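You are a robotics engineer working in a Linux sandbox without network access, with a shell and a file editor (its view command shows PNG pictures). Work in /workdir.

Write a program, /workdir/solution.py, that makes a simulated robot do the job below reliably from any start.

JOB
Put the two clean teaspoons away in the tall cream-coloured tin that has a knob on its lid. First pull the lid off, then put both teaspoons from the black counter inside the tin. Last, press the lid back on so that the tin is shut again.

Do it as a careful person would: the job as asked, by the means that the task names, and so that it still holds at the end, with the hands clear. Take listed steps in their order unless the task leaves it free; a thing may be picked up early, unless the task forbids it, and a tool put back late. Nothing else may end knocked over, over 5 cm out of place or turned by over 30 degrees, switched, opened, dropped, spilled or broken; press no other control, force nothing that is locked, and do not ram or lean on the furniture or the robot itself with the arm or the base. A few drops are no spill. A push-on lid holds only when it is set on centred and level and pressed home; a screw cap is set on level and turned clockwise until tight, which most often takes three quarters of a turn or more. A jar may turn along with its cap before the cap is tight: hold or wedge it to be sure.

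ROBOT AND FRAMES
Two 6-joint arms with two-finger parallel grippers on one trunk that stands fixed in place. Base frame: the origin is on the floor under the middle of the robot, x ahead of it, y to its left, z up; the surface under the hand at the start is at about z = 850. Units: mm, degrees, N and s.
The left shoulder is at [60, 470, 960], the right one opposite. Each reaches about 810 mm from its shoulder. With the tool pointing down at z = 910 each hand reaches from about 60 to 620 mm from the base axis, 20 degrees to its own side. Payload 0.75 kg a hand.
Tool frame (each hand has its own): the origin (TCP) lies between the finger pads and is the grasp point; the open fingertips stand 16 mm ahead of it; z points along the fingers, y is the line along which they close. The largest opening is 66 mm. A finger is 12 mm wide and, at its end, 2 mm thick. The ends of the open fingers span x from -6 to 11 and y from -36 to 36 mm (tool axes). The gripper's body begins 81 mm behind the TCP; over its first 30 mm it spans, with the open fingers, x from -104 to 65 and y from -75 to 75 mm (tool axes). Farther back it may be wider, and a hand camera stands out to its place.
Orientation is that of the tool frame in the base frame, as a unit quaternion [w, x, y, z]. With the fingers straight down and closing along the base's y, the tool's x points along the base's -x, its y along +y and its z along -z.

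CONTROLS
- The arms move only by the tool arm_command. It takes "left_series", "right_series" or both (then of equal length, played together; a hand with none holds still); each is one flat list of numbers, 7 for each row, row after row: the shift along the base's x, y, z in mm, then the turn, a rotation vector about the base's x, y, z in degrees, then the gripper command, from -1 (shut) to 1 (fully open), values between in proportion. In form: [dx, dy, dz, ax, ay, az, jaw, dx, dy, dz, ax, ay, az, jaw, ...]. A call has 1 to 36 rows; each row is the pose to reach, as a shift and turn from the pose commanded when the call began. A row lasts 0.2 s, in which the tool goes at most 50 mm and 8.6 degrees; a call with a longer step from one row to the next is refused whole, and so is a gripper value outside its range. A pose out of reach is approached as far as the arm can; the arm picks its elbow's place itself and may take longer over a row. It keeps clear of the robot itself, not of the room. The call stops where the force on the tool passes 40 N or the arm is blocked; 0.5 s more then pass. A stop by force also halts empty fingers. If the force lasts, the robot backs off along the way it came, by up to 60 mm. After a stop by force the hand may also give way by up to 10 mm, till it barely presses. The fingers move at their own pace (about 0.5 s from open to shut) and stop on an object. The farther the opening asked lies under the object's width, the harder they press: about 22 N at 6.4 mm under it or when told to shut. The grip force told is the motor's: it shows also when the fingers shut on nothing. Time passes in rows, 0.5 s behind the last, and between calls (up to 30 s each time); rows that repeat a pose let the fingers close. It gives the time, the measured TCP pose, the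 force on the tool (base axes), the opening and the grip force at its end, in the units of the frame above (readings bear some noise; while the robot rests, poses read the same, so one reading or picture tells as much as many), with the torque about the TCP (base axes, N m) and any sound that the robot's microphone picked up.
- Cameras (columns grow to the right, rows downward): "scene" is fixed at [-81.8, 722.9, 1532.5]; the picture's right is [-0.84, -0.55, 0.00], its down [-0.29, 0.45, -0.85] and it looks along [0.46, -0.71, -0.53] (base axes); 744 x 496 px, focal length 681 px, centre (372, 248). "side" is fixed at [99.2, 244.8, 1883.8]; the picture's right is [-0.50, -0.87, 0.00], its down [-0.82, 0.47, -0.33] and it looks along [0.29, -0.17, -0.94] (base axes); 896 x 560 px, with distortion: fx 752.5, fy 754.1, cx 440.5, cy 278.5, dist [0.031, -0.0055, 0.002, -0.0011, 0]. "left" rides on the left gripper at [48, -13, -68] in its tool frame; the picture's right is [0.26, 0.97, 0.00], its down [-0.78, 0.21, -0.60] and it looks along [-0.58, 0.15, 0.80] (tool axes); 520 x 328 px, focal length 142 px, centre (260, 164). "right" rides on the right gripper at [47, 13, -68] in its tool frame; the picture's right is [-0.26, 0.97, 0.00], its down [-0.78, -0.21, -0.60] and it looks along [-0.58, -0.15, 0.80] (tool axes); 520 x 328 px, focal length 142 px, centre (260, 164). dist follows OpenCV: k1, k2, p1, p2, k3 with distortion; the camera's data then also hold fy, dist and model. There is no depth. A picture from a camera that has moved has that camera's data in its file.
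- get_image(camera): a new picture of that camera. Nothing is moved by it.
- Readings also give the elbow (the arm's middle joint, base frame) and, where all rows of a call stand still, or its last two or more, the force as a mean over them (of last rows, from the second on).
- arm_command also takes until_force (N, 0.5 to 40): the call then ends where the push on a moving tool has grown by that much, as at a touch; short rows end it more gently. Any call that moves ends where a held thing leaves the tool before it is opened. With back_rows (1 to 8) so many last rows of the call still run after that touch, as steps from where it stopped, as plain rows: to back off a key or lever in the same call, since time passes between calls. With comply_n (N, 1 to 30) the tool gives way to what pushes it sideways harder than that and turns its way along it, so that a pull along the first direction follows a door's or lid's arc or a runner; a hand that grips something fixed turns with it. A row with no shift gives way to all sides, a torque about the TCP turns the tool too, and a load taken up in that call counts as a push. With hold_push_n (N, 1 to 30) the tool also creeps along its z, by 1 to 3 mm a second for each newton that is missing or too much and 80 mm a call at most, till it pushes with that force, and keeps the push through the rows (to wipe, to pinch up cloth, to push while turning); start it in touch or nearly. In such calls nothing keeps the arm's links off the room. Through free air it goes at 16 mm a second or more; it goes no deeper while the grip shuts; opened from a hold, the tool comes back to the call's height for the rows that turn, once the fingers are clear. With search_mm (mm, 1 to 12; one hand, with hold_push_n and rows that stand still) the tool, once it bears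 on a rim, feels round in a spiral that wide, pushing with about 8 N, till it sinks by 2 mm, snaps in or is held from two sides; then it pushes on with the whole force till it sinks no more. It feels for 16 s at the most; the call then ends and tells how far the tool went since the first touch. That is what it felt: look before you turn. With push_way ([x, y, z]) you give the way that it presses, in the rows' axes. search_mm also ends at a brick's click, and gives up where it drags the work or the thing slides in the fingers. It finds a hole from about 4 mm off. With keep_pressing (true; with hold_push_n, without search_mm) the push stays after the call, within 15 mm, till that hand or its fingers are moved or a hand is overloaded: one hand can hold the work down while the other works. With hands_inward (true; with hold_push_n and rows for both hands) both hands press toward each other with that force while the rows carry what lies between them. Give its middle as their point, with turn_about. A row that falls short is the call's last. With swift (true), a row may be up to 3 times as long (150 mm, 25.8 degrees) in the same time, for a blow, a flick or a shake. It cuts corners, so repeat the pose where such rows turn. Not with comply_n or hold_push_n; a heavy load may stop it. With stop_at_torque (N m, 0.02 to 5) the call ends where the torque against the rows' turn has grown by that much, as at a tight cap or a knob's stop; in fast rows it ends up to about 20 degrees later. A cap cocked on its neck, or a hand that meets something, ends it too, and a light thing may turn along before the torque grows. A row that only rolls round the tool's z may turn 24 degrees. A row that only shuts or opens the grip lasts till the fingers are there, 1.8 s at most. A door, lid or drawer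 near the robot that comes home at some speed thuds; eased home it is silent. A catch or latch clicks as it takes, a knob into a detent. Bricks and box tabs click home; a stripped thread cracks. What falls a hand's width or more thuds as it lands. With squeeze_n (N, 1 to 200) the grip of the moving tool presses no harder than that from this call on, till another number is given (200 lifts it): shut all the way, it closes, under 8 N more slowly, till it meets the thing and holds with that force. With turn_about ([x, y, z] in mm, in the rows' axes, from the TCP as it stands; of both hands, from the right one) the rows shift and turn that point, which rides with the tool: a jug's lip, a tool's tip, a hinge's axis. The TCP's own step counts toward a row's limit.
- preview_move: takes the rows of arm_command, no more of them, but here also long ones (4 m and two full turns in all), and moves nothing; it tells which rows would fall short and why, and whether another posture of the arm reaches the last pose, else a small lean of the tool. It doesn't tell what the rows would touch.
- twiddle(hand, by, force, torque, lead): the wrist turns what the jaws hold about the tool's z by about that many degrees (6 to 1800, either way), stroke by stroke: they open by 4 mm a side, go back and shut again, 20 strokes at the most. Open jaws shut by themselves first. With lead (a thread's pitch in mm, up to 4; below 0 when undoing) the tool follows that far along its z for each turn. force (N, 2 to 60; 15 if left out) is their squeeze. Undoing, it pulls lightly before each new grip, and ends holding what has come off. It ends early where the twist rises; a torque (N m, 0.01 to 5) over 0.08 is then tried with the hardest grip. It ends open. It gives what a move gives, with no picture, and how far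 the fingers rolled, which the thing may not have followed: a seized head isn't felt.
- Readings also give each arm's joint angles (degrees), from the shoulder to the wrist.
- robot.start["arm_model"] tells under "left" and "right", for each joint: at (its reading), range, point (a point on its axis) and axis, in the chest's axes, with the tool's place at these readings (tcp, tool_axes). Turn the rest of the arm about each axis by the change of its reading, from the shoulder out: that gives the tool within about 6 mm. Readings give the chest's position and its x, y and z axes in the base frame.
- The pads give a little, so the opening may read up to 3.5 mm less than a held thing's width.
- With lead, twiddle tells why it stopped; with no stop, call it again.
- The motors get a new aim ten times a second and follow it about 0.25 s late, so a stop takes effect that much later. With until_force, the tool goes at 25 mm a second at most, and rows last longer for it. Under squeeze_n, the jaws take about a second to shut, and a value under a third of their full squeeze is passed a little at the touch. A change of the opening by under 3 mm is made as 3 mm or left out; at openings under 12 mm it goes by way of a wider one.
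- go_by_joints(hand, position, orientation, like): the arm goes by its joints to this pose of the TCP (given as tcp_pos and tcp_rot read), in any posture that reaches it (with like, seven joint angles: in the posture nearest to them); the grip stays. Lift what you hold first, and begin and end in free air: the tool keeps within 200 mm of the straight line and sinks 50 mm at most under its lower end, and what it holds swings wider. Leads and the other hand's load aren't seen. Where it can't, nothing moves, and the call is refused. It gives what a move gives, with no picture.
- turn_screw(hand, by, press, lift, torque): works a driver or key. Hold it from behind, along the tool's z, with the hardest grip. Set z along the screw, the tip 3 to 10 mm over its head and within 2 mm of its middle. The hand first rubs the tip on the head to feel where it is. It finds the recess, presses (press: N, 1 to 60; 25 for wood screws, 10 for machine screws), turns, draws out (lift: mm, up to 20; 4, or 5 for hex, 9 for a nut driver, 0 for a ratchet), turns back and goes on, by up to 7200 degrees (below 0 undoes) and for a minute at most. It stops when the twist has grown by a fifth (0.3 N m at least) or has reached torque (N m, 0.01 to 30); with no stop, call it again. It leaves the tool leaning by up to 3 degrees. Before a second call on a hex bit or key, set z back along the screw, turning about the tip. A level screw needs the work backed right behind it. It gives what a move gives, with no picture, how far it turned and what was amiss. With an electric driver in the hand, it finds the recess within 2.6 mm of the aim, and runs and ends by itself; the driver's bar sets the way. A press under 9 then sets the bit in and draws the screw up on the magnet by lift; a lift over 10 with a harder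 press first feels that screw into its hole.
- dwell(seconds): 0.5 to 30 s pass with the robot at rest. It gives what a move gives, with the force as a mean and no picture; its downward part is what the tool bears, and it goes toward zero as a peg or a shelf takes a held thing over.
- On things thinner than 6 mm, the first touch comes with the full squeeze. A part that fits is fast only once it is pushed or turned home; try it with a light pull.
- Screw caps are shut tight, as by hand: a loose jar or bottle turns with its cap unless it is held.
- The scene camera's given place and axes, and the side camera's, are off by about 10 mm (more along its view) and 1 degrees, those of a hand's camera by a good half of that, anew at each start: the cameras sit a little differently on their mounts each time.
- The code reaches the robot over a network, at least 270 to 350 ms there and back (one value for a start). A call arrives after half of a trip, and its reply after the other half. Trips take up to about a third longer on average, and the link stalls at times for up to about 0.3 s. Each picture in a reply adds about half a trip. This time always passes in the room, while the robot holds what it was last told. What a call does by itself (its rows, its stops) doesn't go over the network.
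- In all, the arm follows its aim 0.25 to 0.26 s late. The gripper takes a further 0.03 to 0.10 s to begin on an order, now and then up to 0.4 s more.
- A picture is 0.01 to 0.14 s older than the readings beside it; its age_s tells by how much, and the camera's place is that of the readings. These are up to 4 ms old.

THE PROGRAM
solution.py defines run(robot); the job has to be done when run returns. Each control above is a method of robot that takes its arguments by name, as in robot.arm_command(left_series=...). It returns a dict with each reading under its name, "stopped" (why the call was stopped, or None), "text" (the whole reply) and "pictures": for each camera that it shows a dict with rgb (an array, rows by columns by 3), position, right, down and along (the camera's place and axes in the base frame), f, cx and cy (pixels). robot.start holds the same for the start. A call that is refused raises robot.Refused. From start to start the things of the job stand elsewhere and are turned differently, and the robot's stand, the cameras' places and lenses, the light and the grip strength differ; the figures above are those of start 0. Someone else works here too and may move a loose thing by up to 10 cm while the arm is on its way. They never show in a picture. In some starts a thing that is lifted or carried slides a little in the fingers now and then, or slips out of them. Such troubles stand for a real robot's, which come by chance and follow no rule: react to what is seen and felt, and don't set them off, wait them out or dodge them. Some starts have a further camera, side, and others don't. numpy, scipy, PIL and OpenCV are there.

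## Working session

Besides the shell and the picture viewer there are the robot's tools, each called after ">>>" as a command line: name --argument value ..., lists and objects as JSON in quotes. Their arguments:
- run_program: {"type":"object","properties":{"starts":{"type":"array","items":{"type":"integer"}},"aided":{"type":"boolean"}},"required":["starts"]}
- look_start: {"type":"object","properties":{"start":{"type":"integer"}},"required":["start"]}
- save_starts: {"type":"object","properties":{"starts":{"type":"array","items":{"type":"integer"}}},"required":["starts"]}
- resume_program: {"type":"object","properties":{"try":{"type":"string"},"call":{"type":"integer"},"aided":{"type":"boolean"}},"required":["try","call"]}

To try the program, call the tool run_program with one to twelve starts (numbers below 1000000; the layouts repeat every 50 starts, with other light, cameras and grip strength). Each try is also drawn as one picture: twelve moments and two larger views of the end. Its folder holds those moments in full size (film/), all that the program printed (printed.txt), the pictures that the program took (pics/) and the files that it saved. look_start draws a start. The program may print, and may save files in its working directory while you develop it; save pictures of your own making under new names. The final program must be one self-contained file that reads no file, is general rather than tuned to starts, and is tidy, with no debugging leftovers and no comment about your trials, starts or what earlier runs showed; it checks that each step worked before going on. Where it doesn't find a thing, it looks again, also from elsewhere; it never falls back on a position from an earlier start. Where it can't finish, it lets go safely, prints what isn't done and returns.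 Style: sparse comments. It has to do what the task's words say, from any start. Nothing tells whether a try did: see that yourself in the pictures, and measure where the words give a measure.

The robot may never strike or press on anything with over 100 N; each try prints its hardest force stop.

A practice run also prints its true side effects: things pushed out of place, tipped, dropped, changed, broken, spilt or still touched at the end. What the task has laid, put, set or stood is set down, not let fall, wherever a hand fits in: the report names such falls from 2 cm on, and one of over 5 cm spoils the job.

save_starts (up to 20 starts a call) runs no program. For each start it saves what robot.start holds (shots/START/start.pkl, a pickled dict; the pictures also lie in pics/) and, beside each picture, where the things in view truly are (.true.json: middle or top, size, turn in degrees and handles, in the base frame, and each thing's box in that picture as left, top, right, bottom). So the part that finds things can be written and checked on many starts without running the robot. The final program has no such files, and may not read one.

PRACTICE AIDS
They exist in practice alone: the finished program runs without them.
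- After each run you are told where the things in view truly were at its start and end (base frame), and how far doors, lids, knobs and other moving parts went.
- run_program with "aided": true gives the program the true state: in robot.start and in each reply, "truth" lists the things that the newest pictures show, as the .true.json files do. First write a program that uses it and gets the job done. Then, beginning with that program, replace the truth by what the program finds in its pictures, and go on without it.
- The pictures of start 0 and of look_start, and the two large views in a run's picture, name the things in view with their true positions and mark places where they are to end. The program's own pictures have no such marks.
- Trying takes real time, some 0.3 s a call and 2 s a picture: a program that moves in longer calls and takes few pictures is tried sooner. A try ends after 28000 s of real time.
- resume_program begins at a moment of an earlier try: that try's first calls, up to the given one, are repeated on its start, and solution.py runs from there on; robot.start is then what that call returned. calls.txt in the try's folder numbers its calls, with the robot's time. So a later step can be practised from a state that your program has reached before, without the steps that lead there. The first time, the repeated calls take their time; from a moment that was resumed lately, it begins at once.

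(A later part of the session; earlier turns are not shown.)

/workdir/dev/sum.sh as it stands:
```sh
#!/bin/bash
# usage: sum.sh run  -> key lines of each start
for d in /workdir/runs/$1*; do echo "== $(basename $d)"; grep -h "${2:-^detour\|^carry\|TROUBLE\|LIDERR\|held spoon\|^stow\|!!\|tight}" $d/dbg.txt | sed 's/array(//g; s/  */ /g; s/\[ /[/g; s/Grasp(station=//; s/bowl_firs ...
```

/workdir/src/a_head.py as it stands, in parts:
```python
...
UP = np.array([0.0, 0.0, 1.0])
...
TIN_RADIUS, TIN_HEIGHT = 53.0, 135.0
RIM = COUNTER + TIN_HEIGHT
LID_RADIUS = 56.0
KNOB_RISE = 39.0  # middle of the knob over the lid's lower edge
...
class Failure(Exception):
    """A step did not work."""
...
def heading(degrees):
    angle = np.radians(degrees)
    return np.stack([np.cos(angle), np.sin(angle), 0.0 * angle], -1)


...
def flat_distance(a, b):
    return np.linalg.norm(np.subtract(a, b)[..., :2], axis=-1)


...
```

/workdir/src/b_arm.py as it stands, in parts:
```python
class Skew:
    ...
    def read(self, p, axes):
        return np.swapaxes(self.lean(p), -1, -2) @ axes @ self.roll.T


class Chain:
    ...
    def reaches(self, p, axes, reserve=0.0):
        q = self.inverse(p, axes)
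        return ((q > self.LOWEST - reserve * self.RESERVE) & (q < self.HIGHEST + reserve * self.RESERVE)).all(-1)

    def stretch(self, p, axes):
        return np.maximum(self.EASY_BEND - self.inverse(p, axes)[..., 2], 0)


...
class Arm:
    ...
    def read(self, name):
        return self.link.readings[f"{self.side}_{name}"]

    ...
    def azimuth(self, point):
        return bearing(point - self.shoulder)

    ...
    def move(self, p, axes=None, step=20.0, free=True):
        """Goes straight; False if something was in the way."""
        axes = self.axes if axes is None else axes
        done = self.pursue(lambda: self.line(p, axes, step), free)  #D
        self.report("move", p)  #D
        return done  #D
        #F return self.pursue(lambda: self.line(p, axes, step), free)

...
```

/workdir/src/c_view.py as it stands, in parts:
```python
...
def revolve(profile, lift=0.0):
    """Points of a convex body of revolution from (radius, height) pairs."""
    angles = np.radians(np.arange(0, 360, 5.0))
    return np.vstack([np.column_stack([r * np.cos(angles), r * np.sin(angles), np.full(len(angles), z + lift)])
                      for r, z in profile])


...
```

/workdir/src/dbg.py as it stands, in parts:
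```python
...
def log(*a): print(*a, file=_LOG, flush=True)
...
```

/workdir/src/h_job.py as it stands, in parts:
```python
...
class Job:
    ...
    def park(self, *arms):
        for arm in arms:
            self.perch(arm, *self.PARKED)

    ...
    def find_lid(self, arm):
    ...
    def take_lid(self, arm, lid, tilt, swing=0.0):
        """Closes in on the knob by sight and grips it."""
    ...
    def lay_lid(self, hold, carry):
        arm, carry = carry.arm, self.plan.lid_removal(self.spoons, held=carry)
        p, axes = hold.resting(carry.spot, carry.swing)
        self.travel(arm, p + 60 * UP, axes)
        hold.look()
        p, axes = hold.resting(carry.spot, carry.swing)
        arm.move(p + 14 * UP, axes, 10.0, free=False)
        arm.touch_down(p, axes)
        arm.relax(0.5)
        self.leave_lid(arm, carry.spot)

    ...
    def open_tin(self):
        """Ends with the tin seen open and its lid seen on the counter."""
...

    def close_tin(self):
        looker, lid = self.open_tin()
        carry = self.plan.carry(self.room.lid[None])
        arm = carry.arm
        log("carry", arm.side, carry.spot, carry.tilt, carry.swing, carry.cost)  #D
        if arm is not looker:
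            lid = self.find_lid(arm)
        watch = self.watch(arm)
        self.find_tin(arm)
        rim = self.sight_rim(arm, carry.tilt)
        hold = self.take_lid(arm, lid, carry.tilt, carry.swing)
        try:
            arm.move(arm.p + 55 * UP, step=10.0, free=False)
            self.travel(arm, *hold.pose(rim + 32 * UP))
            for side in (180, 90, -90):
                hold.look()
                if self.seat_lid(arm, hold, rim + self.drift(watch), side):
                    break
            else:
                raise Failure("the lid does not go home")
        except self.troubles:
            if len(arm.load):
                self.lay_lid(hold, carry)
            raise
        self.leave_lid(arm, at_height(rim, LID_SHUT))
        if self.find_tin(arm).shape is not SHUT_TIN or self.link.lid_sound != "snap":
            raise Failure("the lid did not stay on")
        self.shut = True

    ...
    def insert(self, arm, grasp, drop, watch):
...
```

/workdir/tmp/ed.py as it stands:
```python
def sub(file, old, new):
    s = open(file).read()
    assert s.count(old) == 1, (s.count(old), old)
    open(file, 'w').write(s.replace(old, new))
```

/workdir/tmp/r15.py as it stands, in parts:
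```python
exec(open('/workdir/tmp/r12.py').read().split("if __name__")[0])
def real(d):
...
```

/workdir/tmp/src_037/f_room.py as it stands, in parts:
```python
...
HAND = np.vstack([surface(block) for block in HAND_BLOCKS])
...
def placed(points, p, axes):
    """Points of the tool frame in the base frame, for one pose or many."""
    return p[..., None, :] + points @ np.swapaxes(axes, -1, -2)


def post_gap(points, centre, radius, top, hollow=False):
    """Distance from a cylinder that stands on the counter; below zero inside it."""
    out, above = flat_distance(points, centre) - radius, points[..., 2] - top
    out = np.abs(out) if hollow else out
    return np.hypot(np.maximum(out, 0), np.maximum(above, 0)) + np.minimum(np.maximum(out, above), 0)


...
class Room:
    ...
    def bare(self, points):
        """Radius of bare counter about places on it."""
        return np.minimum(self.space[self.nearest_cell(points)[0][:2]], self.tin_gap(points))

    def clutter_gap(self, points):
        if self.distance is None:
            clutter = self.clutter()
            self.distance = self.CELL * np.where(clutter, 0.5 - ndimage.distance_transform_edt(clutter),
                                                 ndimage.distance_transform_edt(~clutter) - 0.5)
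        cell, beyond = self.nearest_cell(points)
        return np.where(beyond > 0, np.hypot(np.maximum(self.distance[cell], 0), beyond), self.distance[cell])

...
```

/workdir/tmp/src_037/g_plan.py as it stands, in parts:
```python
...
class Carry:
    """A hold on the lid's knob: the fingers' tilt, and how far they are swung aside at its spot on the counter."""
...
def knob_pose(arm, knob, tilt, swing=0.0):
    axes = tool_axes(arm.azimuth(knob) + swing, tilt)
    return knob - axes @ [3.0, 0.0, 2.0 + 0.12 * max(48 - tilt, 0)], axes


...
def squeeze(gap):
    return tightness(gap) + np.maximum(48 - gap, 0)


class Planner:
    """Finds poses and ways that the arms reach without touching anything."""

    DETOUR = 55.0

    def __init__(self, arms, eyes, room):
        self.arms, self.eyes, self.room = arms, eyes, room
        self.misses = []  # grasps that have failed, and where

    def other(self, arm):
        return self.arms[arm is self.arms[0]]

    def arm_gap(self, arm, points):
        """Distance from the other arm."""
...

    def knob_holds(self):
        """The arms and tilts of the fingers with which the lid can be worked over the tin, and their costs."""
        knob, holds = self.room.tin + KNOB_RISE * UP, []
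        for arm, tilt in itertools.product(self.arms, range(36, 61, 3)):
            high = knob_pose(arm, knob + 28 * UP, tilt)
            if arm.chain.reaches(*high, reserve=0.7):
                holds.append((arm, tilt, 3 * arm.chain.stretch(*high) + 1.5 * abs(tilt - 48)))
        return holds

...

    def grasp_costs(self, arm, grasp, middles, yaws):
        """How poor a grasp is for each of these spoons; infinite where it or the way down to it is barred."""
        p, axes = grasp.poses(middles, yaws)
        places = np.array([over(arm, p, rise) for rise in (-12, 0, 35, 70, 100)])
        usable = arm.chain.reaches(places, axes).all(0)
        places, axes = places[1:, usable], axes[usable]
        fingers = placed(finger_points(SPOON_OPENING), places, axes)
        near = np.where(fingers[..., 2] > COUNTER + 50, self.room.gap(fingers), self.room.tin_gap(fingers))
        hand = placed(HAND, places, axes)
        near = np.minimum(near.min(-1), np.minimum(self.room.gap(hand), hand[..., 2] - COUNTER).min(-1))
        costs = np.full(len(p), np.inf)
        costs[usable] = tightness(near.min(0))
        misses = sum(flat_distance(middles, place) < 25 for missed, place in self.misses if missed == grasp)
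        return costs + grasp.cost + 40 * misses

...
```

```bash
cd /workdir && dev/sum.sh 039 '^detour\|TROUBLE\|LIDERR\|!!\|hook' | grep -v '!! pop' | cut -c1-90; grep "^carry\|= tea\|= lid\|TROUBLE\|skew\|^stow" runs/039_start223/dbg.txt | sed 's/array(//; s/  */ /g' | cut -c1-120 | head -48
```

```text
== 039_start200
TROUBLE stow_spoon a teaspoon is not where it was
 hook 180
 = LIDERR  0.1 0.9 2.4 tilt 9
 !! snap 
== 039_start214
 !!  stopped in row 5 (left hand): the held thing left the tool; the commanded pose is now
TROUBLE stow_spoon something slipped out of the left hand
 !! thud 
 hook 90
 = LIDERR  1.8 1.3 0.7 tilt 12
 !! snap 
== 039_start219
 hook 180
 = LIDERR  6.6 -0.7 1.4 tilt 12
 !! snap 
== 039_start220
TROUBLE stow_spoon a teaspoon is not where it was
 hook 90
 = LIDERR  3.3 -1.6 -0.3 tilt 11
 !! snap 
== 039_start223
 !!  stopped in row 8 (left hand): the held thing left the tool; the commanded pose is now
TROUBLE stow_spoon something slipped out of the left hand
TROUBLE close_tin there is no way to carry the lid
TROUBLE close_tin there is no way to carry the lid
TROUBLE close_tin there is no way to carry the lid
TROUBLE close_tin there is no way to carry the lid
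== 039_start224
 !!  stopped in row 4 (left hand): the held thing left the tool; the commanded pose is now
TROUBLE stow_spoon something slipped out of the left hand
 hook 90
 = LIDERR  4.0 -2.2 1.5 tilt 12
 !! snap 
== 039_start225
TROUBLE close_tin the fingers missed the knob
 hook 180
 = LIDERR  1.7 -2.2 0.8 tilt 13
 !! snap 
== 039_start227
 hook 90
 = LIDERR  2.0 0.9 0.9 tilt 13
 !! snap 
== 039_start228
TROUBLE stow_spoon the fingers missed a teaspoon
TROUBLE stow_spoon a teaspoon is not where it was
 hook 90
 = LIDERR  3.2 -0.0 0.3 tilt 13
 !! snap 
== 039_start237
 !!  stopped in row 7 (left hand): the held thing left the tool; the commanded pose is now
TROUBLE close_tin something slipped out of the left hand
 hook 90
 = LIDERR  -0.1 7.6 2.8 tilt 11
 !! snap 
== 039_start240
TROUBLE stow_spoon a teaspoon is not where it was
 hook 90
 = LIDERR  4.3 -2.5 1.1 tilt 11
 !! snap 
== 039_start244
 hook 90
 = LIDERR  2.5 -1.8 1.3 tilt 11
 !! snap 
skew left [-2.3 0.5 1.7]
skew right [ 2.8 0.2 -3.9]
 = tea [598. 19.4 986.8] [ 0.8 -0.4] 0.94 183 ('err', [-2. , -3.6, 2.3]), 0)
carry left [608. 184. 850.] 60 -15 37.278284065921
 = tea [594.8 23.2 985.4] [1. 0.3] 0.98 154 ('err', [-5.2, 0.2, 0.9]), 0)
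 = tea [598.2 18.7 986.9] [ 1. -0.5] 0.95 193 ('err', [-1.8, -4.3, 2.4]), 0)
 = lid [595.7 16.3 971.4] [-0.3 1.6] 0.73 159 ('err', [-4.3, -6.7, 0.4]), 0)
 = lid [596.2 17.1 971.5] [ 2.2 -0.9] 0.62 200 ('err', [-3.8, -5.9, 0.5]), 0)
 = lid [596.5 17.7 971.7] [ 2.5 -1. ] 0.48 122 ('err', [-3.5, -5.3, 0.7]), 0)
 = lid [ 596.3 17. 1009.5] [ 1.8 -0.9] 0.56 116 ('err', [-3.7, -5. , -0.5]), 0)
 = lid [608.2 185.7 910.9] [ 1.4 -0.4] 0.31 114 ('err', [-3.8, -3.3, -1.1]), 1)
 = tea [631.8 -38.3 986.3] [ 0.6 -0.4] 1.0 125 ('err', [-4.2, -3.3, 1.8]), 0)
 = lid [614.2 181.7 852. ] [-0.3 0.7] 0.96 141 ('err', [-1.8, -7.3, 2. ]), 0)
 = tea [632.1 -39.2 985.3] [ 0.7 -0.5] 1.0 152 ('err', [-3.9, -4.2, 0.8]), 0)
stow left Grasp(station=45, bowl_first=True, lean=36) 45.12216564886814
 = tea [631.2 -33.7 985.3] [0.9 0.4] 1.0 109 ('err', [-4.8, 1.3, 0.8]), 0)
TROUBLE stow_spoon something slipped out of the left hand
 = tea [631.9 -38. 983.9] [ 0.8 -0.8] 1.0 153 ('err', [-4.1, -3. , -0.6]), 0)
stow left Grasp(station=45, bowl_first=True, lean=36) 45.12216564886814
 = tea [631. -33.2 984.5] [1.1 0.5] 1.0 111 ('err', [-5. , 1.8, 0. ]), 0)
 = tea [632.9 -41.1 987.3] [ 0.3 -0.2] 1.0 153 ('err', [-2.1, -6.1, 2.8]), 0)
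 = tea [632. -33. 983.6] [1. 0.7] 1.0 144 ('err', [-3. , 2. , -0.9]), 0)
stow right Grasp(station=45, bowl_first=True, lean=0) 45.12216564886814
 = tea [631.4 -39.3 986.4] [ 0.8 -0.4] 1.0 116 ('err', [-3.6, -4.3, 1.9]), 0)
 = tea [632.2 -32. 983.7] [0.9 0.4] 0.99 132 ('err', [-2.8, 3. , -0.8]), 0)
 = tea [632.2 -32.3 983.8] [0.9 0.5] 1.0 145 ('err', [-2.8, 2.7, -0.7]), 0)
 = lid [608.6 193.3 849.1] [ 0.6 -0.5] 0.85 93 ('err', [-7.4, 4.3, -0.9]), 0)
TROUBLE close_tin there is no way to carry the lid
 = tea [632.2 -32.3 983.8] [1. 0.5] 0.98 133 ('err', [-2.8, 2.7, -0.7]), 0)
 = lid [610.1 193.2 849.6] [ 0.4 -0.4] 0.86 97 ('err', [-5.9, 4.2, -0.4]), 0)
TROUBLE close_tin there is no way to carry the lid
 = tea [632.2 -32.4 983.6] [1. 0.6] 0.99 142 ('err', [-2.8, 2.6, -0.9]), 0)
 = lid [609.8 193.6 850.3] [ 0.4 -0.5] 0.87 93 ('err', [-6.2, 4.6, 0.3]), 0)
TROUBLE close_tin there is no way to carry the lid
 = tea [631.9 -32.4 983.9] [1. 0.6] 1.0 146 ('err', [-3.1, 2.6, -0.6]), 0)
 = lid [609.8 193.1 849. ] [ 0.4 -0.2] 0.87 94 ('err', [-6.2, 4.1, -1. ]), 0)
TROUBLE close_tin there is no way to carry the lid
```

```bash
cd /workdir && python3 - <<'EOF'
f='/workdir/src/g_plan.py'
s=open(f).read()
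a=s.index('    def knob_holds(self):'); b=s.index('    def grasp_costs(self')
new='''    def tin_holds(self):
        """The arms and tilts of the fingers with which the lid can be worked over the tin, and their costs."""
        knob, holds = self.room.tin + KNOB_RISE * UP, {}
        for arm, tilt in itertools.product(self.arms, self.TILTS):
            high = knob_pose(arm, knob + 28 * UP, tilt)
            if arm.chain.reaches(*high, reserve=0.7):
                holds[arm, tilt] = 3 * arm.chain.stretch(*high) + 1.5 * abs(tilt - 48)
        return holds

    def knob_costs(self, arm, tilt, spots):
        """How poor a hold is for a lid at these spots on the counter, with a row for each swing of the fingers."""
        costs = np.full((len(self.SWINGS), len(spots)), np.inf)
        for row, swing in zip(costs, self.SWINGS):
            p, axes = knob_pose(arm, spots + KNOB_RISE * UP, tilt, swing)
            places = np.array([p, p + 70 * UP, p - 70 * axes[..., 2] + 10 * UP, p + 20 * heading(arm.azimuth(p))])
            usable = arm.chain.reaches(places, axes).all(0)
            places, axes = places[:, usable], axes[usable]
            points = placed(HAND[::3], places[:3], axes)
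            gap = np.minimum(self.room.clutter_gap(points), post_gap(points, self.room.tin, TIN_RADIUS, RIM)).min((0, 2))
            row[usable] = squeeze(gap) + 2 * arm.chain.stretch(places, axes).max(0) + 0.15 * abs(swing)
        return costs

    def closing_costs(self, spots):
        """How hard it is to take the lid from each of these spots to the tin."""
        costs = [self.knob_costs(*hold, spots).min(0) + cost for hold, cost in self.tin_holds().items()]
        return np.min([np.full(len(spots), np.inf), *costs], axis=0)

    def carry(self, holds, spots, costs=0.0):
        """The best of these holds and of these spots for the lid, where both have costs of their own."""
        carries = []
        for (arm, tilt), cost in holds.items():
            total = self.knob_costs(arm, tilt, spots) + costs + cost
            swing, spot = np.unravel_index(total.argmin(), total.shape)
            carries.append(Carry(total.min(), arm, tilt, self.SWINGS[swing], spots[spot]))
        best = min(carries, key=lambda carry: carry.cost, default=None)
        if best is None or best.cost == np.inf:
            raise Failure("there is no way to carry the lid")
        return best

    def lid_spots(self, spoons):
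        """Bare places for the lid, and their costs: best near the tin, but out of the way of the spoons."""
        tin, spots = self.room.tin, self.room.spots(3)
        spots = spots[self.room.bare(spots) > 68]
        if not len(spots):
            raise Failure("there is no free place for the lid")
        front = min([tin[0]] + [spoon.middle[0] + 60 for spoon in spoons])
        shaft = revolve([(LID_RADIUS, rise) for rise in (20.0, 55.0, 90.0)])
        costs = squeeze(self.room.gap(spots[:, None] + shaft).min(1)) + 0.1 * flat_distance(spots, tin)
        costs += 0.5 * np.maximum(100 - self.room.bare(spots), 0) + np.maximum(front - spots[:, 0], 0)
        for spoon in spoons:
            costs += np.maximum(190 - flat_distance(spots, spoon.middle), 0)
        return spots, costs

    def lid_removal(self, spoons):
        return self.carry(self.tin_holds(), *self.lid_spots(spoons))

    def lid_return(self):
        return self.carry(self.tin_holds(), self.room.lid[None])

    def lid_rest(self, spoons, held):
        """Where to lay the lid that is in a hand, if possible so that it can be taken to the tin again."""
        hold, (spots, costs) = (held.arm, held.tilt), self.lid_spots(spoons)
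        if hold not in self.tin_holds():
            costs += np.minimum(self.closing_costs(spots), 1000)
        return self.carry({hold: 0.0}, spots, costs)

    def lid_relay(self, spoons):
        """The hold with which to bring the lid to a place from which it can be taken to the tin."""
        spots, costs = self.lid_spots(spoons)
        costs += self.closing_costs(spots)
        holds = itertools.product(self.arms, self.TILTS)
        return self.carry({hold: (self.knob_costs(*hold, spots) + costs).min() for hold in holds}, self.room.lid[None])

'''
s=s[:a]+new+s[b:]
s=s.replace('''    DETOUR = 55.0
''','''    DETOUR = 55.0
    TILTS, SWINGS = range(36, 61, 3), range(-45, 46, 15)  # of the fingers on the knob
''')
open(f,'w').write(s)
import sys; sys.path.insert(0,'/workdir/tmp')
from ed import sub
f='/workdir/src/h_job.py'
sub(f,'self.plan.lid_removal(self.spoons, held=carry)','self.plan.lid_rest(self.spoons, carry)')
sub(f,'''    def close_tin(self):
        looker, lid = self.open_tin()
        carry = self.plan.carry(self.room.lid[None])
''','''    def pass_lid(self):
        """Moves the lid on the counter, into the reach of a hand that reaches the tin."""
        carry = self.plan.lid_relay(self.spoons)
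        log("relay", carry.arm.side, carry.spot, carry.tilt, carry.swing, carry.cost)  #D
        self.park(self.plan.other(carry.arm))
        hold = self.take_lid(carry.arm, self.find_lid(carry.arm), carry.tilt, carry.swing)
        carry.arm.move(carry.arm.p + 55 * UP, step=10.0, free=False)
        self.lay_lid(hold, carry)
        self.park(carry.arm)

    def close_tin(self):
        looker, lid = self.open_tin()
        if self.plan.closing_costs(self.room.lid[None])[0] == np.inf:
            self.pass_lid()
            looker, lid = self.open_tin()
        carry = self.plan.lid_return()
''')
EOF
cat tmp/r15.py | head -40; grep -n "def room_of" -A26 tmp/*.py dev/*.py | head -40
```

```text
exec(open('/workdir/tmp/r12.py').read().split("if __name__")[0])
def real(d):
    R,V,sp=room_of(d)
    E,v=replay(sorted(glob.glob(d+'/v*.pkl'))[-1])
    for a in E.arms:
        az=0; p=a.shoulder+330*heading(az)+190*UP; q=Rotation.from_matrix(tool_axes(0,20)@a.chain.skew.T).as_quat()
        a.link.readings[a.side+'_tcp_pos']=p; a.link.readings[a.side+'_tcp_rot']=[q[3],*q[:3]]
    return Planner(E.arms,E,R),sp
def pic(R,sp,k=5):
    H=R.clutter(); H=np.where(H.any(2),(H.shape[2]-H[...,::-1].argmax(2))*8,0); im=np.zeros((*H.shape,3),np.uint8); im[...,1]=np.clip(R.space*1.2,0,150); im[R.space>=70,2]=255; im[H>0]=np.stack([255+0*H,255-H*1.5,0*H],-1)[H>0]
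    im=cv2.resize(im[::-1,::-1],None,fx=k,fy=k,interpolation=cv2.INTER_NEAREST)
    px=lambda c:(int((804-c[1])*k/8),int((900-c[0])*k/8))
    sh=sp[0].middle-[410,200,850]
    for c,r,h in (((330,0),37,110),((350,-360),45,46),((598,-412),60,90),((750,500),80,68),((340,-215),25,68)):
        cv2.circle(im,px(np.array([*c,850.])+sh),int(r*k/8),(255,255,255),1)
    cv2.circle(im,px(R.tin),int(53*k/8),(255,255,0),2)
    for s in sp: cv2.line(im,px(s.place(0)),px(s.place(140)),(255,255,255),2)
    return im,px
if __name__=='__main__':
    P,sp=real('runs/028_start125'); R=P.room; im,px=pic(R,sp,8)
    a=P.arms[1]; S=R.spots(3)
    for s in S[R.bare(S)>=66]:
        g,sw=P.lid_approach(a,s,48)
        if g>-1e3: cv2.putText(im,f'{g:.0f}',(px(s)[0]-8,px(s)[1]+4),0,.38,(255,255,255))
    mont([im[:,400:]],1,'tmp/s.png')
tmp/r12.py:2:def room_of(d):
tmp/r12.py-3-    R=Room(); V=[]; s=int(d.split('start')[1])%50; T=truth(s)
tmp/r12.py-4-    sk={l.split()[1]:np.array(l.split('[')[1].strip(']\n').split(),float) for l in open(d+'/dbg.txt') if l.startswith('skew')}
tmp/r12.py-5-    n=0
tmp/r12.py-6-    for l in open(d+'/dbg.txt'):
tmp/r12.py-7-        if l.startswith('skew'): break
tmp/r12.py-8-        n+=l.startswith('  view')
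tmp/r12.py-9-    for f in sorted(glob.glob(d+'/v*.pkl'))[:n]:
tmp/r12.py-10-        v=replay(f)[1]
tmp/r12.py-11-        R.tin=at_height([t for t in T if t['name']=='tea canister'][0]['centre'],RIM)
tmp/r12.py-12-        if v.tool is None:
tmp/r12.py-13-            if v.name not in os.environ.get('FIX','scene side'): continue
tmp/r12.py-14-            t=find_round(v,(SHUT_TIN,),RIM)
tmp/r12.py-15-            if not t: print('no tin',v.name); continue
tmp/r12.py-16-            ray=unit(t.origin-v.position); e=R.tin-t.origin; v.position=v.position+e-(e@ray)*ray
tmp/r12.py-17-        else: v.unskew(turn(sk[v.name]))
tmp/r12.py-18-        R.carve(v); V.append(v)
tmp/r12.py-19-    R.forget(R.tin,83)
tmp/r12.py-20-    sp=sorted([Spoon(at_height(t['centre'],COUNTER),t['yaw']) for t in T if t['name']=='teaspoon'],key=lambda x:-x.middle[1])
tmp/r12.py-21-    [R.forget(q,30) for x in sp for q in x.spine()]
tmp/r12.py-22-    return R,V,sp
tmp/r12.py-23-if __name__=='__main__':
tmp/r12.py-24-  ims=[]
tmp/r12.py-25-  for run in sys.argv[1:]:
tmp/r12.py-26-   for d in sorted(glob.glob(f'runs/{run}*')):
tmp/r12.py-27-    R,V,sp=room_of(d); sh=sp[0].middle-[410,200,850]
tmp/r12.py-28-    H=R.clutter().sum(2)*8; im=np.zeros((*H.shape,3),np.uint8); im[...,1]=np.clip(R.space*1.2,0,150); im[R.space>=88,2]=255; im[H>0]=np.stack([255+0*H,255-H*1.5,0*H],-1)[H>0]
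```

```bash
cd /workdir; ls; cat build.sh; wc -l src/*; cat src/g_plan.py
```

```text
build.sh
dev
final.py
mont.py
pics
runs
shots
show.py
solution.py
src
start0
tmp
tools_summ.py
#!/bin/bash
cd /workdir; cat src/a_head.py src/dbg.py $(ls src/[b-y]_*.py) "$@" > solution.py
   70 src/a_head.py
  266 src/b_arm.py
  275 src/c_view.py
   89 src/d_spoon.py
   33 src/dbg.py
  152 src/e_eye.py
  120 src/f_room.py
  332 src/g_plan.py
  523 src/h_job.py
 1860 total
@dataclass(frozen=True)
class Grasp:
    """How to pinch a spoon: how far from the handle's end, which end leads, and the fingers' lean toward that end."""

    station: float
    bowl_first: bool
    lean: float

    def poses(self, middles, yaws):
        """The tool's poses, with the fingertips on the counter, for spoons that lie so."""
        axes = tool_axes(180 * self.bowl_first, -self.lean)
        p = [self.station - SPOON_LENGTH / 2, 0.0, 0.0] - at_height(axes @ (FINGERTIP - [0.1 * self.lean, 0.0, 0.0]), 0.0)
        p[2] = -(finger_hull(0.0, 1)[:4] @ axes[2]).min()
        turns = turn(np.multiply.outer(yaws, UP))
        return middles + turns @ p, turns @ axes

    def pose(self, spoon):
        return self.poses(spoon.middle, spoon.yaw)

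    def load(self):
        """The held spoon's spine in the tool frame, the leading end first."""
        spoon = Spoon(np.zeros(3), 0.0)
        p, axes = self.pose(spoon)
        return ((spoon.spine() - p) @ axes)[::-1 if self.bowl_first else 1]

    @property
    def release(self):
        """The opening through which the trailing end can slide."""
        return 22.0 if self.bowl_first else 44.0

    @property
    def cost(self):
        return 0.2 * abs(self.lean) + 0.5 * abs(self.station - 50) + 25 * (self.station < 45)


GRASPS = [Grasp(*values) for values in itertools.product((45, 56, 68, 78, 87), (True, False),
                                                         (-36, -30, -24, -12, 0, 12, 24, 30, 36))]
GRASPS.append(Grasp(38, True, 36))  # reaches farthest, but has little to pinch


@dataclass
class Drop:
    """A straight way into the tin: the tool's places at its two ends, from the middle of the rim."""

    entry: np.ndarray
    end: np.ndarray
    axes: np.ndarray
    cost: float


@dataclass
class Pick:
    """The next move of a spoon: into the tin, or to a stage on the counter from which it can go in."""

    cost: float
    arm: Arm
    grasp: Grasp
    stage: Spoon = None


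@dataclass
class Carry:
    """A hold on the lid's knob: the fingers' tilt, and how far they are swung aside at its spot on the counter."""

    cost: float
    arm: Arm
    tilt: float
    swing: float
    spot: np.ndarray


def knob_pose(arm, knob, tilt, swing=0.0):
    axes = tool_axes(arm.azimuth(knob) + swing, tilt)
    return knob - axes @ [3.0, 0.0, 2.0 + 0.12 * max(48 - tilt, 0)], axes


def over(arm, p, rise):
    """A place over another; a high one lies a little toward the shoulder, to stay in reach."""
    return p + rise * UP - 0.5 * max(rise - 35, 0) * heading(arm.azimuth(p))


def tightness(gap):
    return np.where(gap > 3, 2 * np.maximum(26 - gap, 0) + 6 * np.maximum(12 - gap, 0), np.inf)


def squeeze(gap):
    return tightness(gap) + np.maximum(48 - gap, 0)


class Planner:
    """Finds poses and ways that the arms reach without touching anything."""

    DETOUR = 55.0
    TILTS, SWINGS = range(36, 61, 3), range(-45, 46, 15)  # of the fingers on the knob

    def __init__(self, arms, eyes, room):
        self.arms, self.eyes, self.room = arms, eyes, room
        self.misses = []  # grasps that have failed, and where

    def other(self, arm):
        return self.arms[arm is self.arms[0]]

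    def arm_gap(self, arm, points):
        """Distance from the other arm."""
        other = self.other(arm)
        elbow, wrist = other.chain.links(other.p, other.axes)
        return np.minimum(rod_gap(points, elbow, wrist) - 55, rod_gap(points, wrist, other.p - 50 * other.axes[:, 2]) - 90)

    def gaps(self, arm, p, axes):
        """For tool poses: how near the forearm, the hand and its load each come to each kind of obstacle."""
        elbow, wrist = arm.chain.links(p, axes)
        gaps = [self.room.gap(0.3 * elbow + 0.7 * wrist) - 40]
        for part in (HAND, np.vstack([finger_points(arm.opening), arm.load])):
            points = placed(part, p, axes)
            gaps += [gap.min(-1) for gap in (self.room.clutter_gap(points), self.room.tin_gap(points),
                                             points[..., 2] - COUNTER, self.arm_gap(arm, points))]
        return np.stack(gaps, -1)

    def crowded(self, arm, p, axes):
        """Whether the other arm is near the way to a pose."""
        places, turns = arm.chain.forward(np.linspace(arm.q, arm.chain.inverse(p, axes), 8)[1:])
        points = placed(np.vstack([HAND, arm.load]), np.array([places, places + 80 * UP]), turns)
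        return self.arm_gap(arm, points).min() < 20

    @staticmethod
    def raised(arm, q, height):
        """A posture lifted to a height: straight up if that is in easy reach, else back toward the shoulder."""
        p, axes = arm.chain.forward(q)
        rise = max(height - p[2], 0.0)
        places = p + rise * (UP - np.multiply.outer([0.0, 0.25, 0.5], heading(arm.azimuth(p))))
        places = places[arm.chain.reaches(places, axes, reserve=1.0)]
        if len(places):
            return arm.chain.inverse(places[np.argmin(arm.chain.stretch(places, axes))], axes)
        return np.clip(q + rise * np.array([0, -0.1, 0, 0, 0.1, 0]), Chain.LOWEST - Chain.RESERVE, Chain.HIGHEST + Chain.RESERVE)

    def route(self, arm, p, axes, pace):
        """Postures from the present one to a pose, over an arch as high as needed."""
        start, goal, routes = arm.q, arm.chain.inverse(p, axes), []
        for height in (0, *range(960, 1300, 30)):
            corners = np.vstack([start, self.raised(arm, start, height), self.raised(arm, goal, height), goal])
            lengths = np.append(0, np.cumsum(np.abs(np.diff(corners, axis=0) / [1, 1, 1.4, 1.8, 1.8, 1.8]).max(1) + 1e-6))
            parts = np.linspace(0, 1, math.ceil(1.3 * lengths[-1] / pace) + 2)
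            parts -= 0.42 * np.sin(2 * np.pi * parts) / (2 * np.pi)
            path = np.column_stack([np.interp(parts * lengths[-1], lengths, column) for column in corners.T])
            places, turns = arm.chain.forward(path)
            gaps = self.gaps(arm, places, turns)
            needed = [gaps[end] - 5 + 0.25 * np.linalg.norm(places - places[end], axis=1)[:, None] for end in (0, -1)]
            spare = (gaps - np.minimum(28, np.minimum(*needed))).min()
            if spare >= 0:
                return path[1:]
            routes.append((spare, path[1:]))
        spare, path = max(routes, key=lambda route: route[0] - 0.05 * len(route[1]))
        log("  tight route", spare, self.gaps(arm, *arm.chain.forward(path)).min(0).clip(max=99).round().tolist())  #D
        if spare < -18:
            raise Failure(f"no free way for the {arm.side} hand")
        return path

    def vantage(self, arm, target, swing=0.0, nearest=235):
        """A pose from which the hand's camera sees a place just past the fingertips."""
        azimuth = arm.azimuth(target) + swing
        for distance, dip in itertools.product(range(nearest, 600, 20), (44, 36, 52, 28, 62)):
            axes = tool_axes(azimuth, 80 - dip)
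            camera = target - distance * tool_axes(azimuth, 90 - dip)[:, 2]
            p = camera - axes @ self.eyes.mounts[arm.side][0]
            if arm.chain.reaches(p, axes) and self.gaps(arm, p, axes).min() > 35:
                return p, axes
        raise Failure(f"the {arm.side} hand finds no place to look from")

    def tin_holds(self):
        """The arms and tilts of the fingers with which the lid can be worked over the tin, and their costs."""
        knob, holds = self.room.tin + KNOB_RISE * UP, {}
        for arm, tilt in itertools.product(self.arms, self.TILTS):
            high = knob_pose(arm, knob + 28 * UP, tilt)
            if arm.chain.reaches(*high, reserve=0.7):
                holds[arm, tilt] = 3 * arm.chain.stretch(*high) + 1.5 * abs(tilt - 48)
        return holds

    def knob_costs(self, arm, tilt, spots):
        """How poor a hold is for a lid at these spots on the counter, with a row for each swing of the fingers."""
        costs = np.full((len(self.SWINGS), len(spots)), np.inf)
        for row, swing in zip(costs, self.SWINGS):
            p, axes = knob_pose(arm, spots + KNOB_RISE * UP, tilt, swing)
            places = np.array([p, p + 70 * UP, p - 70 * axes[..., 2] + 10 * UP, p + 20 * heading(arm.azimuth(p))])
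            usable = arm.chain.reaches(places, axes).all(0)
            places, axes = places[:, usable], axes[usable]
            points = placed(HAND[::3], places[:3], axes)
            gap = np.minimum(self.room.clutter_gap(points), post_gap(points, self.room.tin, TIN_RADIUS, RIM)).min((0, 2))
            row[usable] = squeeze(gap) + 2 * arm.chain.stretch(places, axes).max(0) + 0.15 * abs(swing)
        return costs

    def closing_costs(self, spots):
        """How hard it is to take the lid from each of these spots to the tin."""
        costs = [self.knob_costs(*hold, spots).min(0) + cost for hold, cost in self.tin_holds().items()]
        return np.min([np.full(len(spots), np.inf), *costs], axis=0)

    def carry(self, holds, spots, costs=0.0):
        """The best of these holds and of these spots for the lid, where both have costs of their own."""
        carries = []
        for (arm, tilt), cost in holds.items():
            total = self.knob_costs(arm, tilt, spots) + costs + cost
            swing, spot = np.unravel_index(total.argmin(), total.shape)
            carries.append(Carry(total.min(), arm, tilt, self.SWINGS[swing], spots[spot]))
        best = min(carries, key=lambda carry: carry.cost, default=None)
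        if best is None or best.cost == np.inf:
            raise Failure("there is no way to carry the lid")
        return best

    def lid_spots(self, spoons):
        """Bare places for the lid, and their costs: best near the tin, but out of the way of the spoons."""
        tin, spots = self.room.tin, self.room.spots(3)
        spots = spots[self.room.bare(spots) > 68]
        if not len(spots):
            raise Failure("there is no free place for the lid")
        front = min([tin[0]] + [spoon.middle[0] + 60 for spoon in spoons])
        shaft = revolve([(LID_RADIUS, rise) for rise in (20.0, 55.0, 90.0)])
        costs = squeeze(self.room.gap(spots[:, None] + shaft).min(1)) + 0.1 * flat_distance(spots, tin)
        costs += 0.5 * np.maximum(100 - self.room.bare(spots), 0) + np.maximum(front - spots[:, 0], 0)
        for spoon in spoons:
            costs += np.maximum(190 - flat_distance(spots, spoon.middle), 0)
        return spots, costs

    def lid_removal(self, spoons):
        return self.carry(self.tin_holds(), *self.lid_spots(spoons))

    def lid_return(self):
        return self.carry(self.tin_holds(), self.room.lid[None])

    def lid_rest(self, spoons, held):
        """Where to lay the lid that is in a hand, if possible so that it can be taken to the tin again."""
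        hold, (spots, costs) = (held.arm, held.tilt), self.lid_spots(spoons)
        if hold not in self.tin_holds():
            costs += np.minimum(self.closing_costs(spots), 1000)
        return self.carry({hold: 0.0}, spots, costs)

    def lid_relay(self, spoons):
        """The hold with which to bring the lid to a place from which it can be taken to the tin."""
        spots, costs = self.lid_spots(spoons)
        costs += self.closing_costs(spots)
        holds = itertools.product(self.arms, self.TILTS)
        return self.carry({hold: (self.knob_costs(*hold, spots) + costs).min() for hold in holds}, self.room.lid[None])

    def grasp_costs(self, arm, grasp, middles, yaws):
        """How poor a grasp is for each of these spoons; infinite where it or the way down to it is barred."""
        p, axes = grasp.poses(middles, yaws)
        places = np.array([over(arm, p, rise) for rise in (-12, 0, 35, 70, 100)])
        usable = arm.chain.reaches(places, axes).all(0)
        places, axes = places[1:, usable], axes[usable]
        fingers = placed(finger_points(SPOON_OPENING), places, axes)
        near = np.where(fingers[..., 2] > COUNTER + 50, self.room.gap(fingers), self.room.tin_gap(fingers))
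        hand = placed(HAND, places, axes)
        near = np.minimum(near.min(-1), np.minimum(self.room.gap(hand), hand[..., 2] - COUNTER).min(-1))
        costs = np.full(len(p), np.inf)
        costs[usable] = tightness(near.min(0))
        misses = sum(flat_distance(middles, place) < 25 for missed, place in self.misses if missed == grasp)
        return costs + grasp.cost + 40 * misses

    def drop(self, arm, grasp):
        """The way into the tin that lets the spoon go low, and so slanted that it settles under the rim."""
        tin, load = self.room.tin, grasp.load()
        spine = load[0] - load[-1]
        slant, foot, height, back, swing = grid([-32, -25, -18, *range(18, 54, 7)], np.arange(0.0, 29, 7),
                                                np.arange(35.0, 106, 7), [0.0, 0.35, 0.7, 1.0],
                                                [-17, -8, 0, 8, 17]).reshape(-1, 5).T
        foot = foot * np.sign(slant)
        mouth = foot - back * np.tan(np.radians(slant)) * (TIN_HEIGHT + 18 - height)
        turns = turn((arm.azimuth(tin) + swing)[:, None] * UP)
        pitch = math.degrees(math.atan2(spine[2], spine[0])) - slant
        ahead, axes = turns[..., 0], turns @ turn(pitch[:, None] * heading(90)) @ tool_axes(0, 90)
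        end = foot[:, None] * ahead + (height - TIN_HEIGHT)[:, None] * UP - axes @ load[0]
        entry = mouth[:, None] * ahead + 18 * UP - axes @ load[0]
        weight = np.linalg.norm((end + axes @ load[5 if grasp.bowl_first else 9])[:, :2], axis=1)
        cost = (0.6 * height + 0.7 * np.abs(mouth) + 1.5 * np.maximum(21 - np.abs(foot), 0) + 0.3 * np.abs(swing)
                + 2 * np.maximum(weight - 20, 0) + 25 * (not grasp.bowl_first))
        ends = tin + np.array([entry, end])
        usable = (np.abs(mouth) < 28) & (weight < 40) & arm.chain.reaches(ends, axes, reserve=0.8).all(0)
        ends, axes = ends[:, usable], axes[usable]
        gap = self.room.tin_gap(placed(np.vstack([finger_points(grasp.release), load]), ends[1], axes), hollow=True).min(1)
        stretch = np.maximum(Chain.LOWEST - arm.chain.inverse(ends, axes), 0).max((0, 2))
        cost = cost[usable] + 3 * np.maximum(19 - gap, 0) + 7 * stretch
        for k in sorted(np.flatnonzero(gap > 11), key=lambda k: cost[k]):
            if self.room.gap(placed(HAND, np.linspace(*ends[:, k], 3), axes[k])).min() > 12:
                return Drop(*(ends[:, k] - tin), axes[k], cost[k])
        return None

    def pick(self, spoon, others, detour=True):
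        """The cheapest way to get a spoon into the tin, at once or after laying it down elsewhere."""
        drops = {(arm, grasp): drop.cost for arm in self.arms for grasp in GRASPS
                 if grasp.lean >= 0 and (drop := self.drop(arm, grasp))}
        here = {(arm, grasp): self.grasp_costs(arm, grasp, spoon.middle[None], [spoon.yaw])[0]
                for arm in self.arms for grasp in GRASPS}
        picks = [Pick(here[key] + cost, *key) for key, cost in drops.items()]
        if detour and drops and min(pick.cost for pick in picks) > min(drops.values()) + self.DETOUR:
            picks += self.detours(spoon, others, here, drops)
        best = min(picks, key=lambda pick: pick.cost, default=None)
        if best is None or best.cost == np.inf:
            raise Failure("there is no way to get a teaspoon into the tin")
        return best

    def stages(self, spoon, others):
        """Middles and yaws at which the spoon could lie on the counter."""
        spots = self.room.spots(4)
        spots = spots[np.linalg.norm(spots - spoon.middle, axis=1) < 450]
        middles, yaws = np.repeat(spots, 18, axis=0), np.tile(np.arange(0.0, 360, 20), len(spots))
        spines = placed(Spoon(np.zeros(3), 0.0).spine()[::2], middles, turn(yaws[:, None] * UP))
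        vacated = rod_gap(spines, spoon.place(0), spoon.place(SPOON_LENGTH)) < 55
        free = (vacated | (self.room.bare(spines) > 28)) & (self.room.gap(spines + 40 * UP) > 22)
        for other in others:
            free &= rod_gap(spines, other.place(0), other.place(SPOON_LENGTH)) > 70
        return middles[free.all(1)], yaws[free.all(1)]

    def put_back(self, arm, grasp, spoon, others):
        """A stage near the place from which the held spoon was taken."""
        middles, yaws = self.stages(spoon, others)
        costs = self.grasp_costs(arm, grasp, middles, yaws) + 0.2 * flat_distance(middles, spoon.middle)
        if not np.isfinite(costs).any():
            raise Failure("there is no free place for a teaspoon")
        best = np.argmin(costs + 0.2 * np.abs(wrap(yaws - spoon.yaw)))
        return Spoon(middles[best], yaws[best])

    def detours(self, spoon, others, here, drops):
        middles, yaws = self.stages(spoon, others)
        onward = np.full(len(yaws), np.inf)
        for arm in self.arms:
            for key in sorted((key for key in drops if key[0] is arm), key=lambda key: drops[key] + key[1].cost)[:5]:
                onward = np.minimum(onward, self.grasp_costs(*key, middles, yaws) + drops[key])
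        middles, yaws, onward = (column[np.isfinite(onward)] for column in (middles, yaws, onward))
        onward += self.DETOUR + 0.03 * np.linalg.norm(middles - spoon.middle, axis=1)
        picks = []
        for key in sorted(here, key=here.get)[:14] if len(onward) else []:
            costs = here[key] + self.grasp_costs(*key, middles, yaws) - key[1].cost + onward
            picks.append(Pick(costs.min(), *key, Spoon(middles[costs.argmin()], yaws[costs.argmin()])))
        return picks
```

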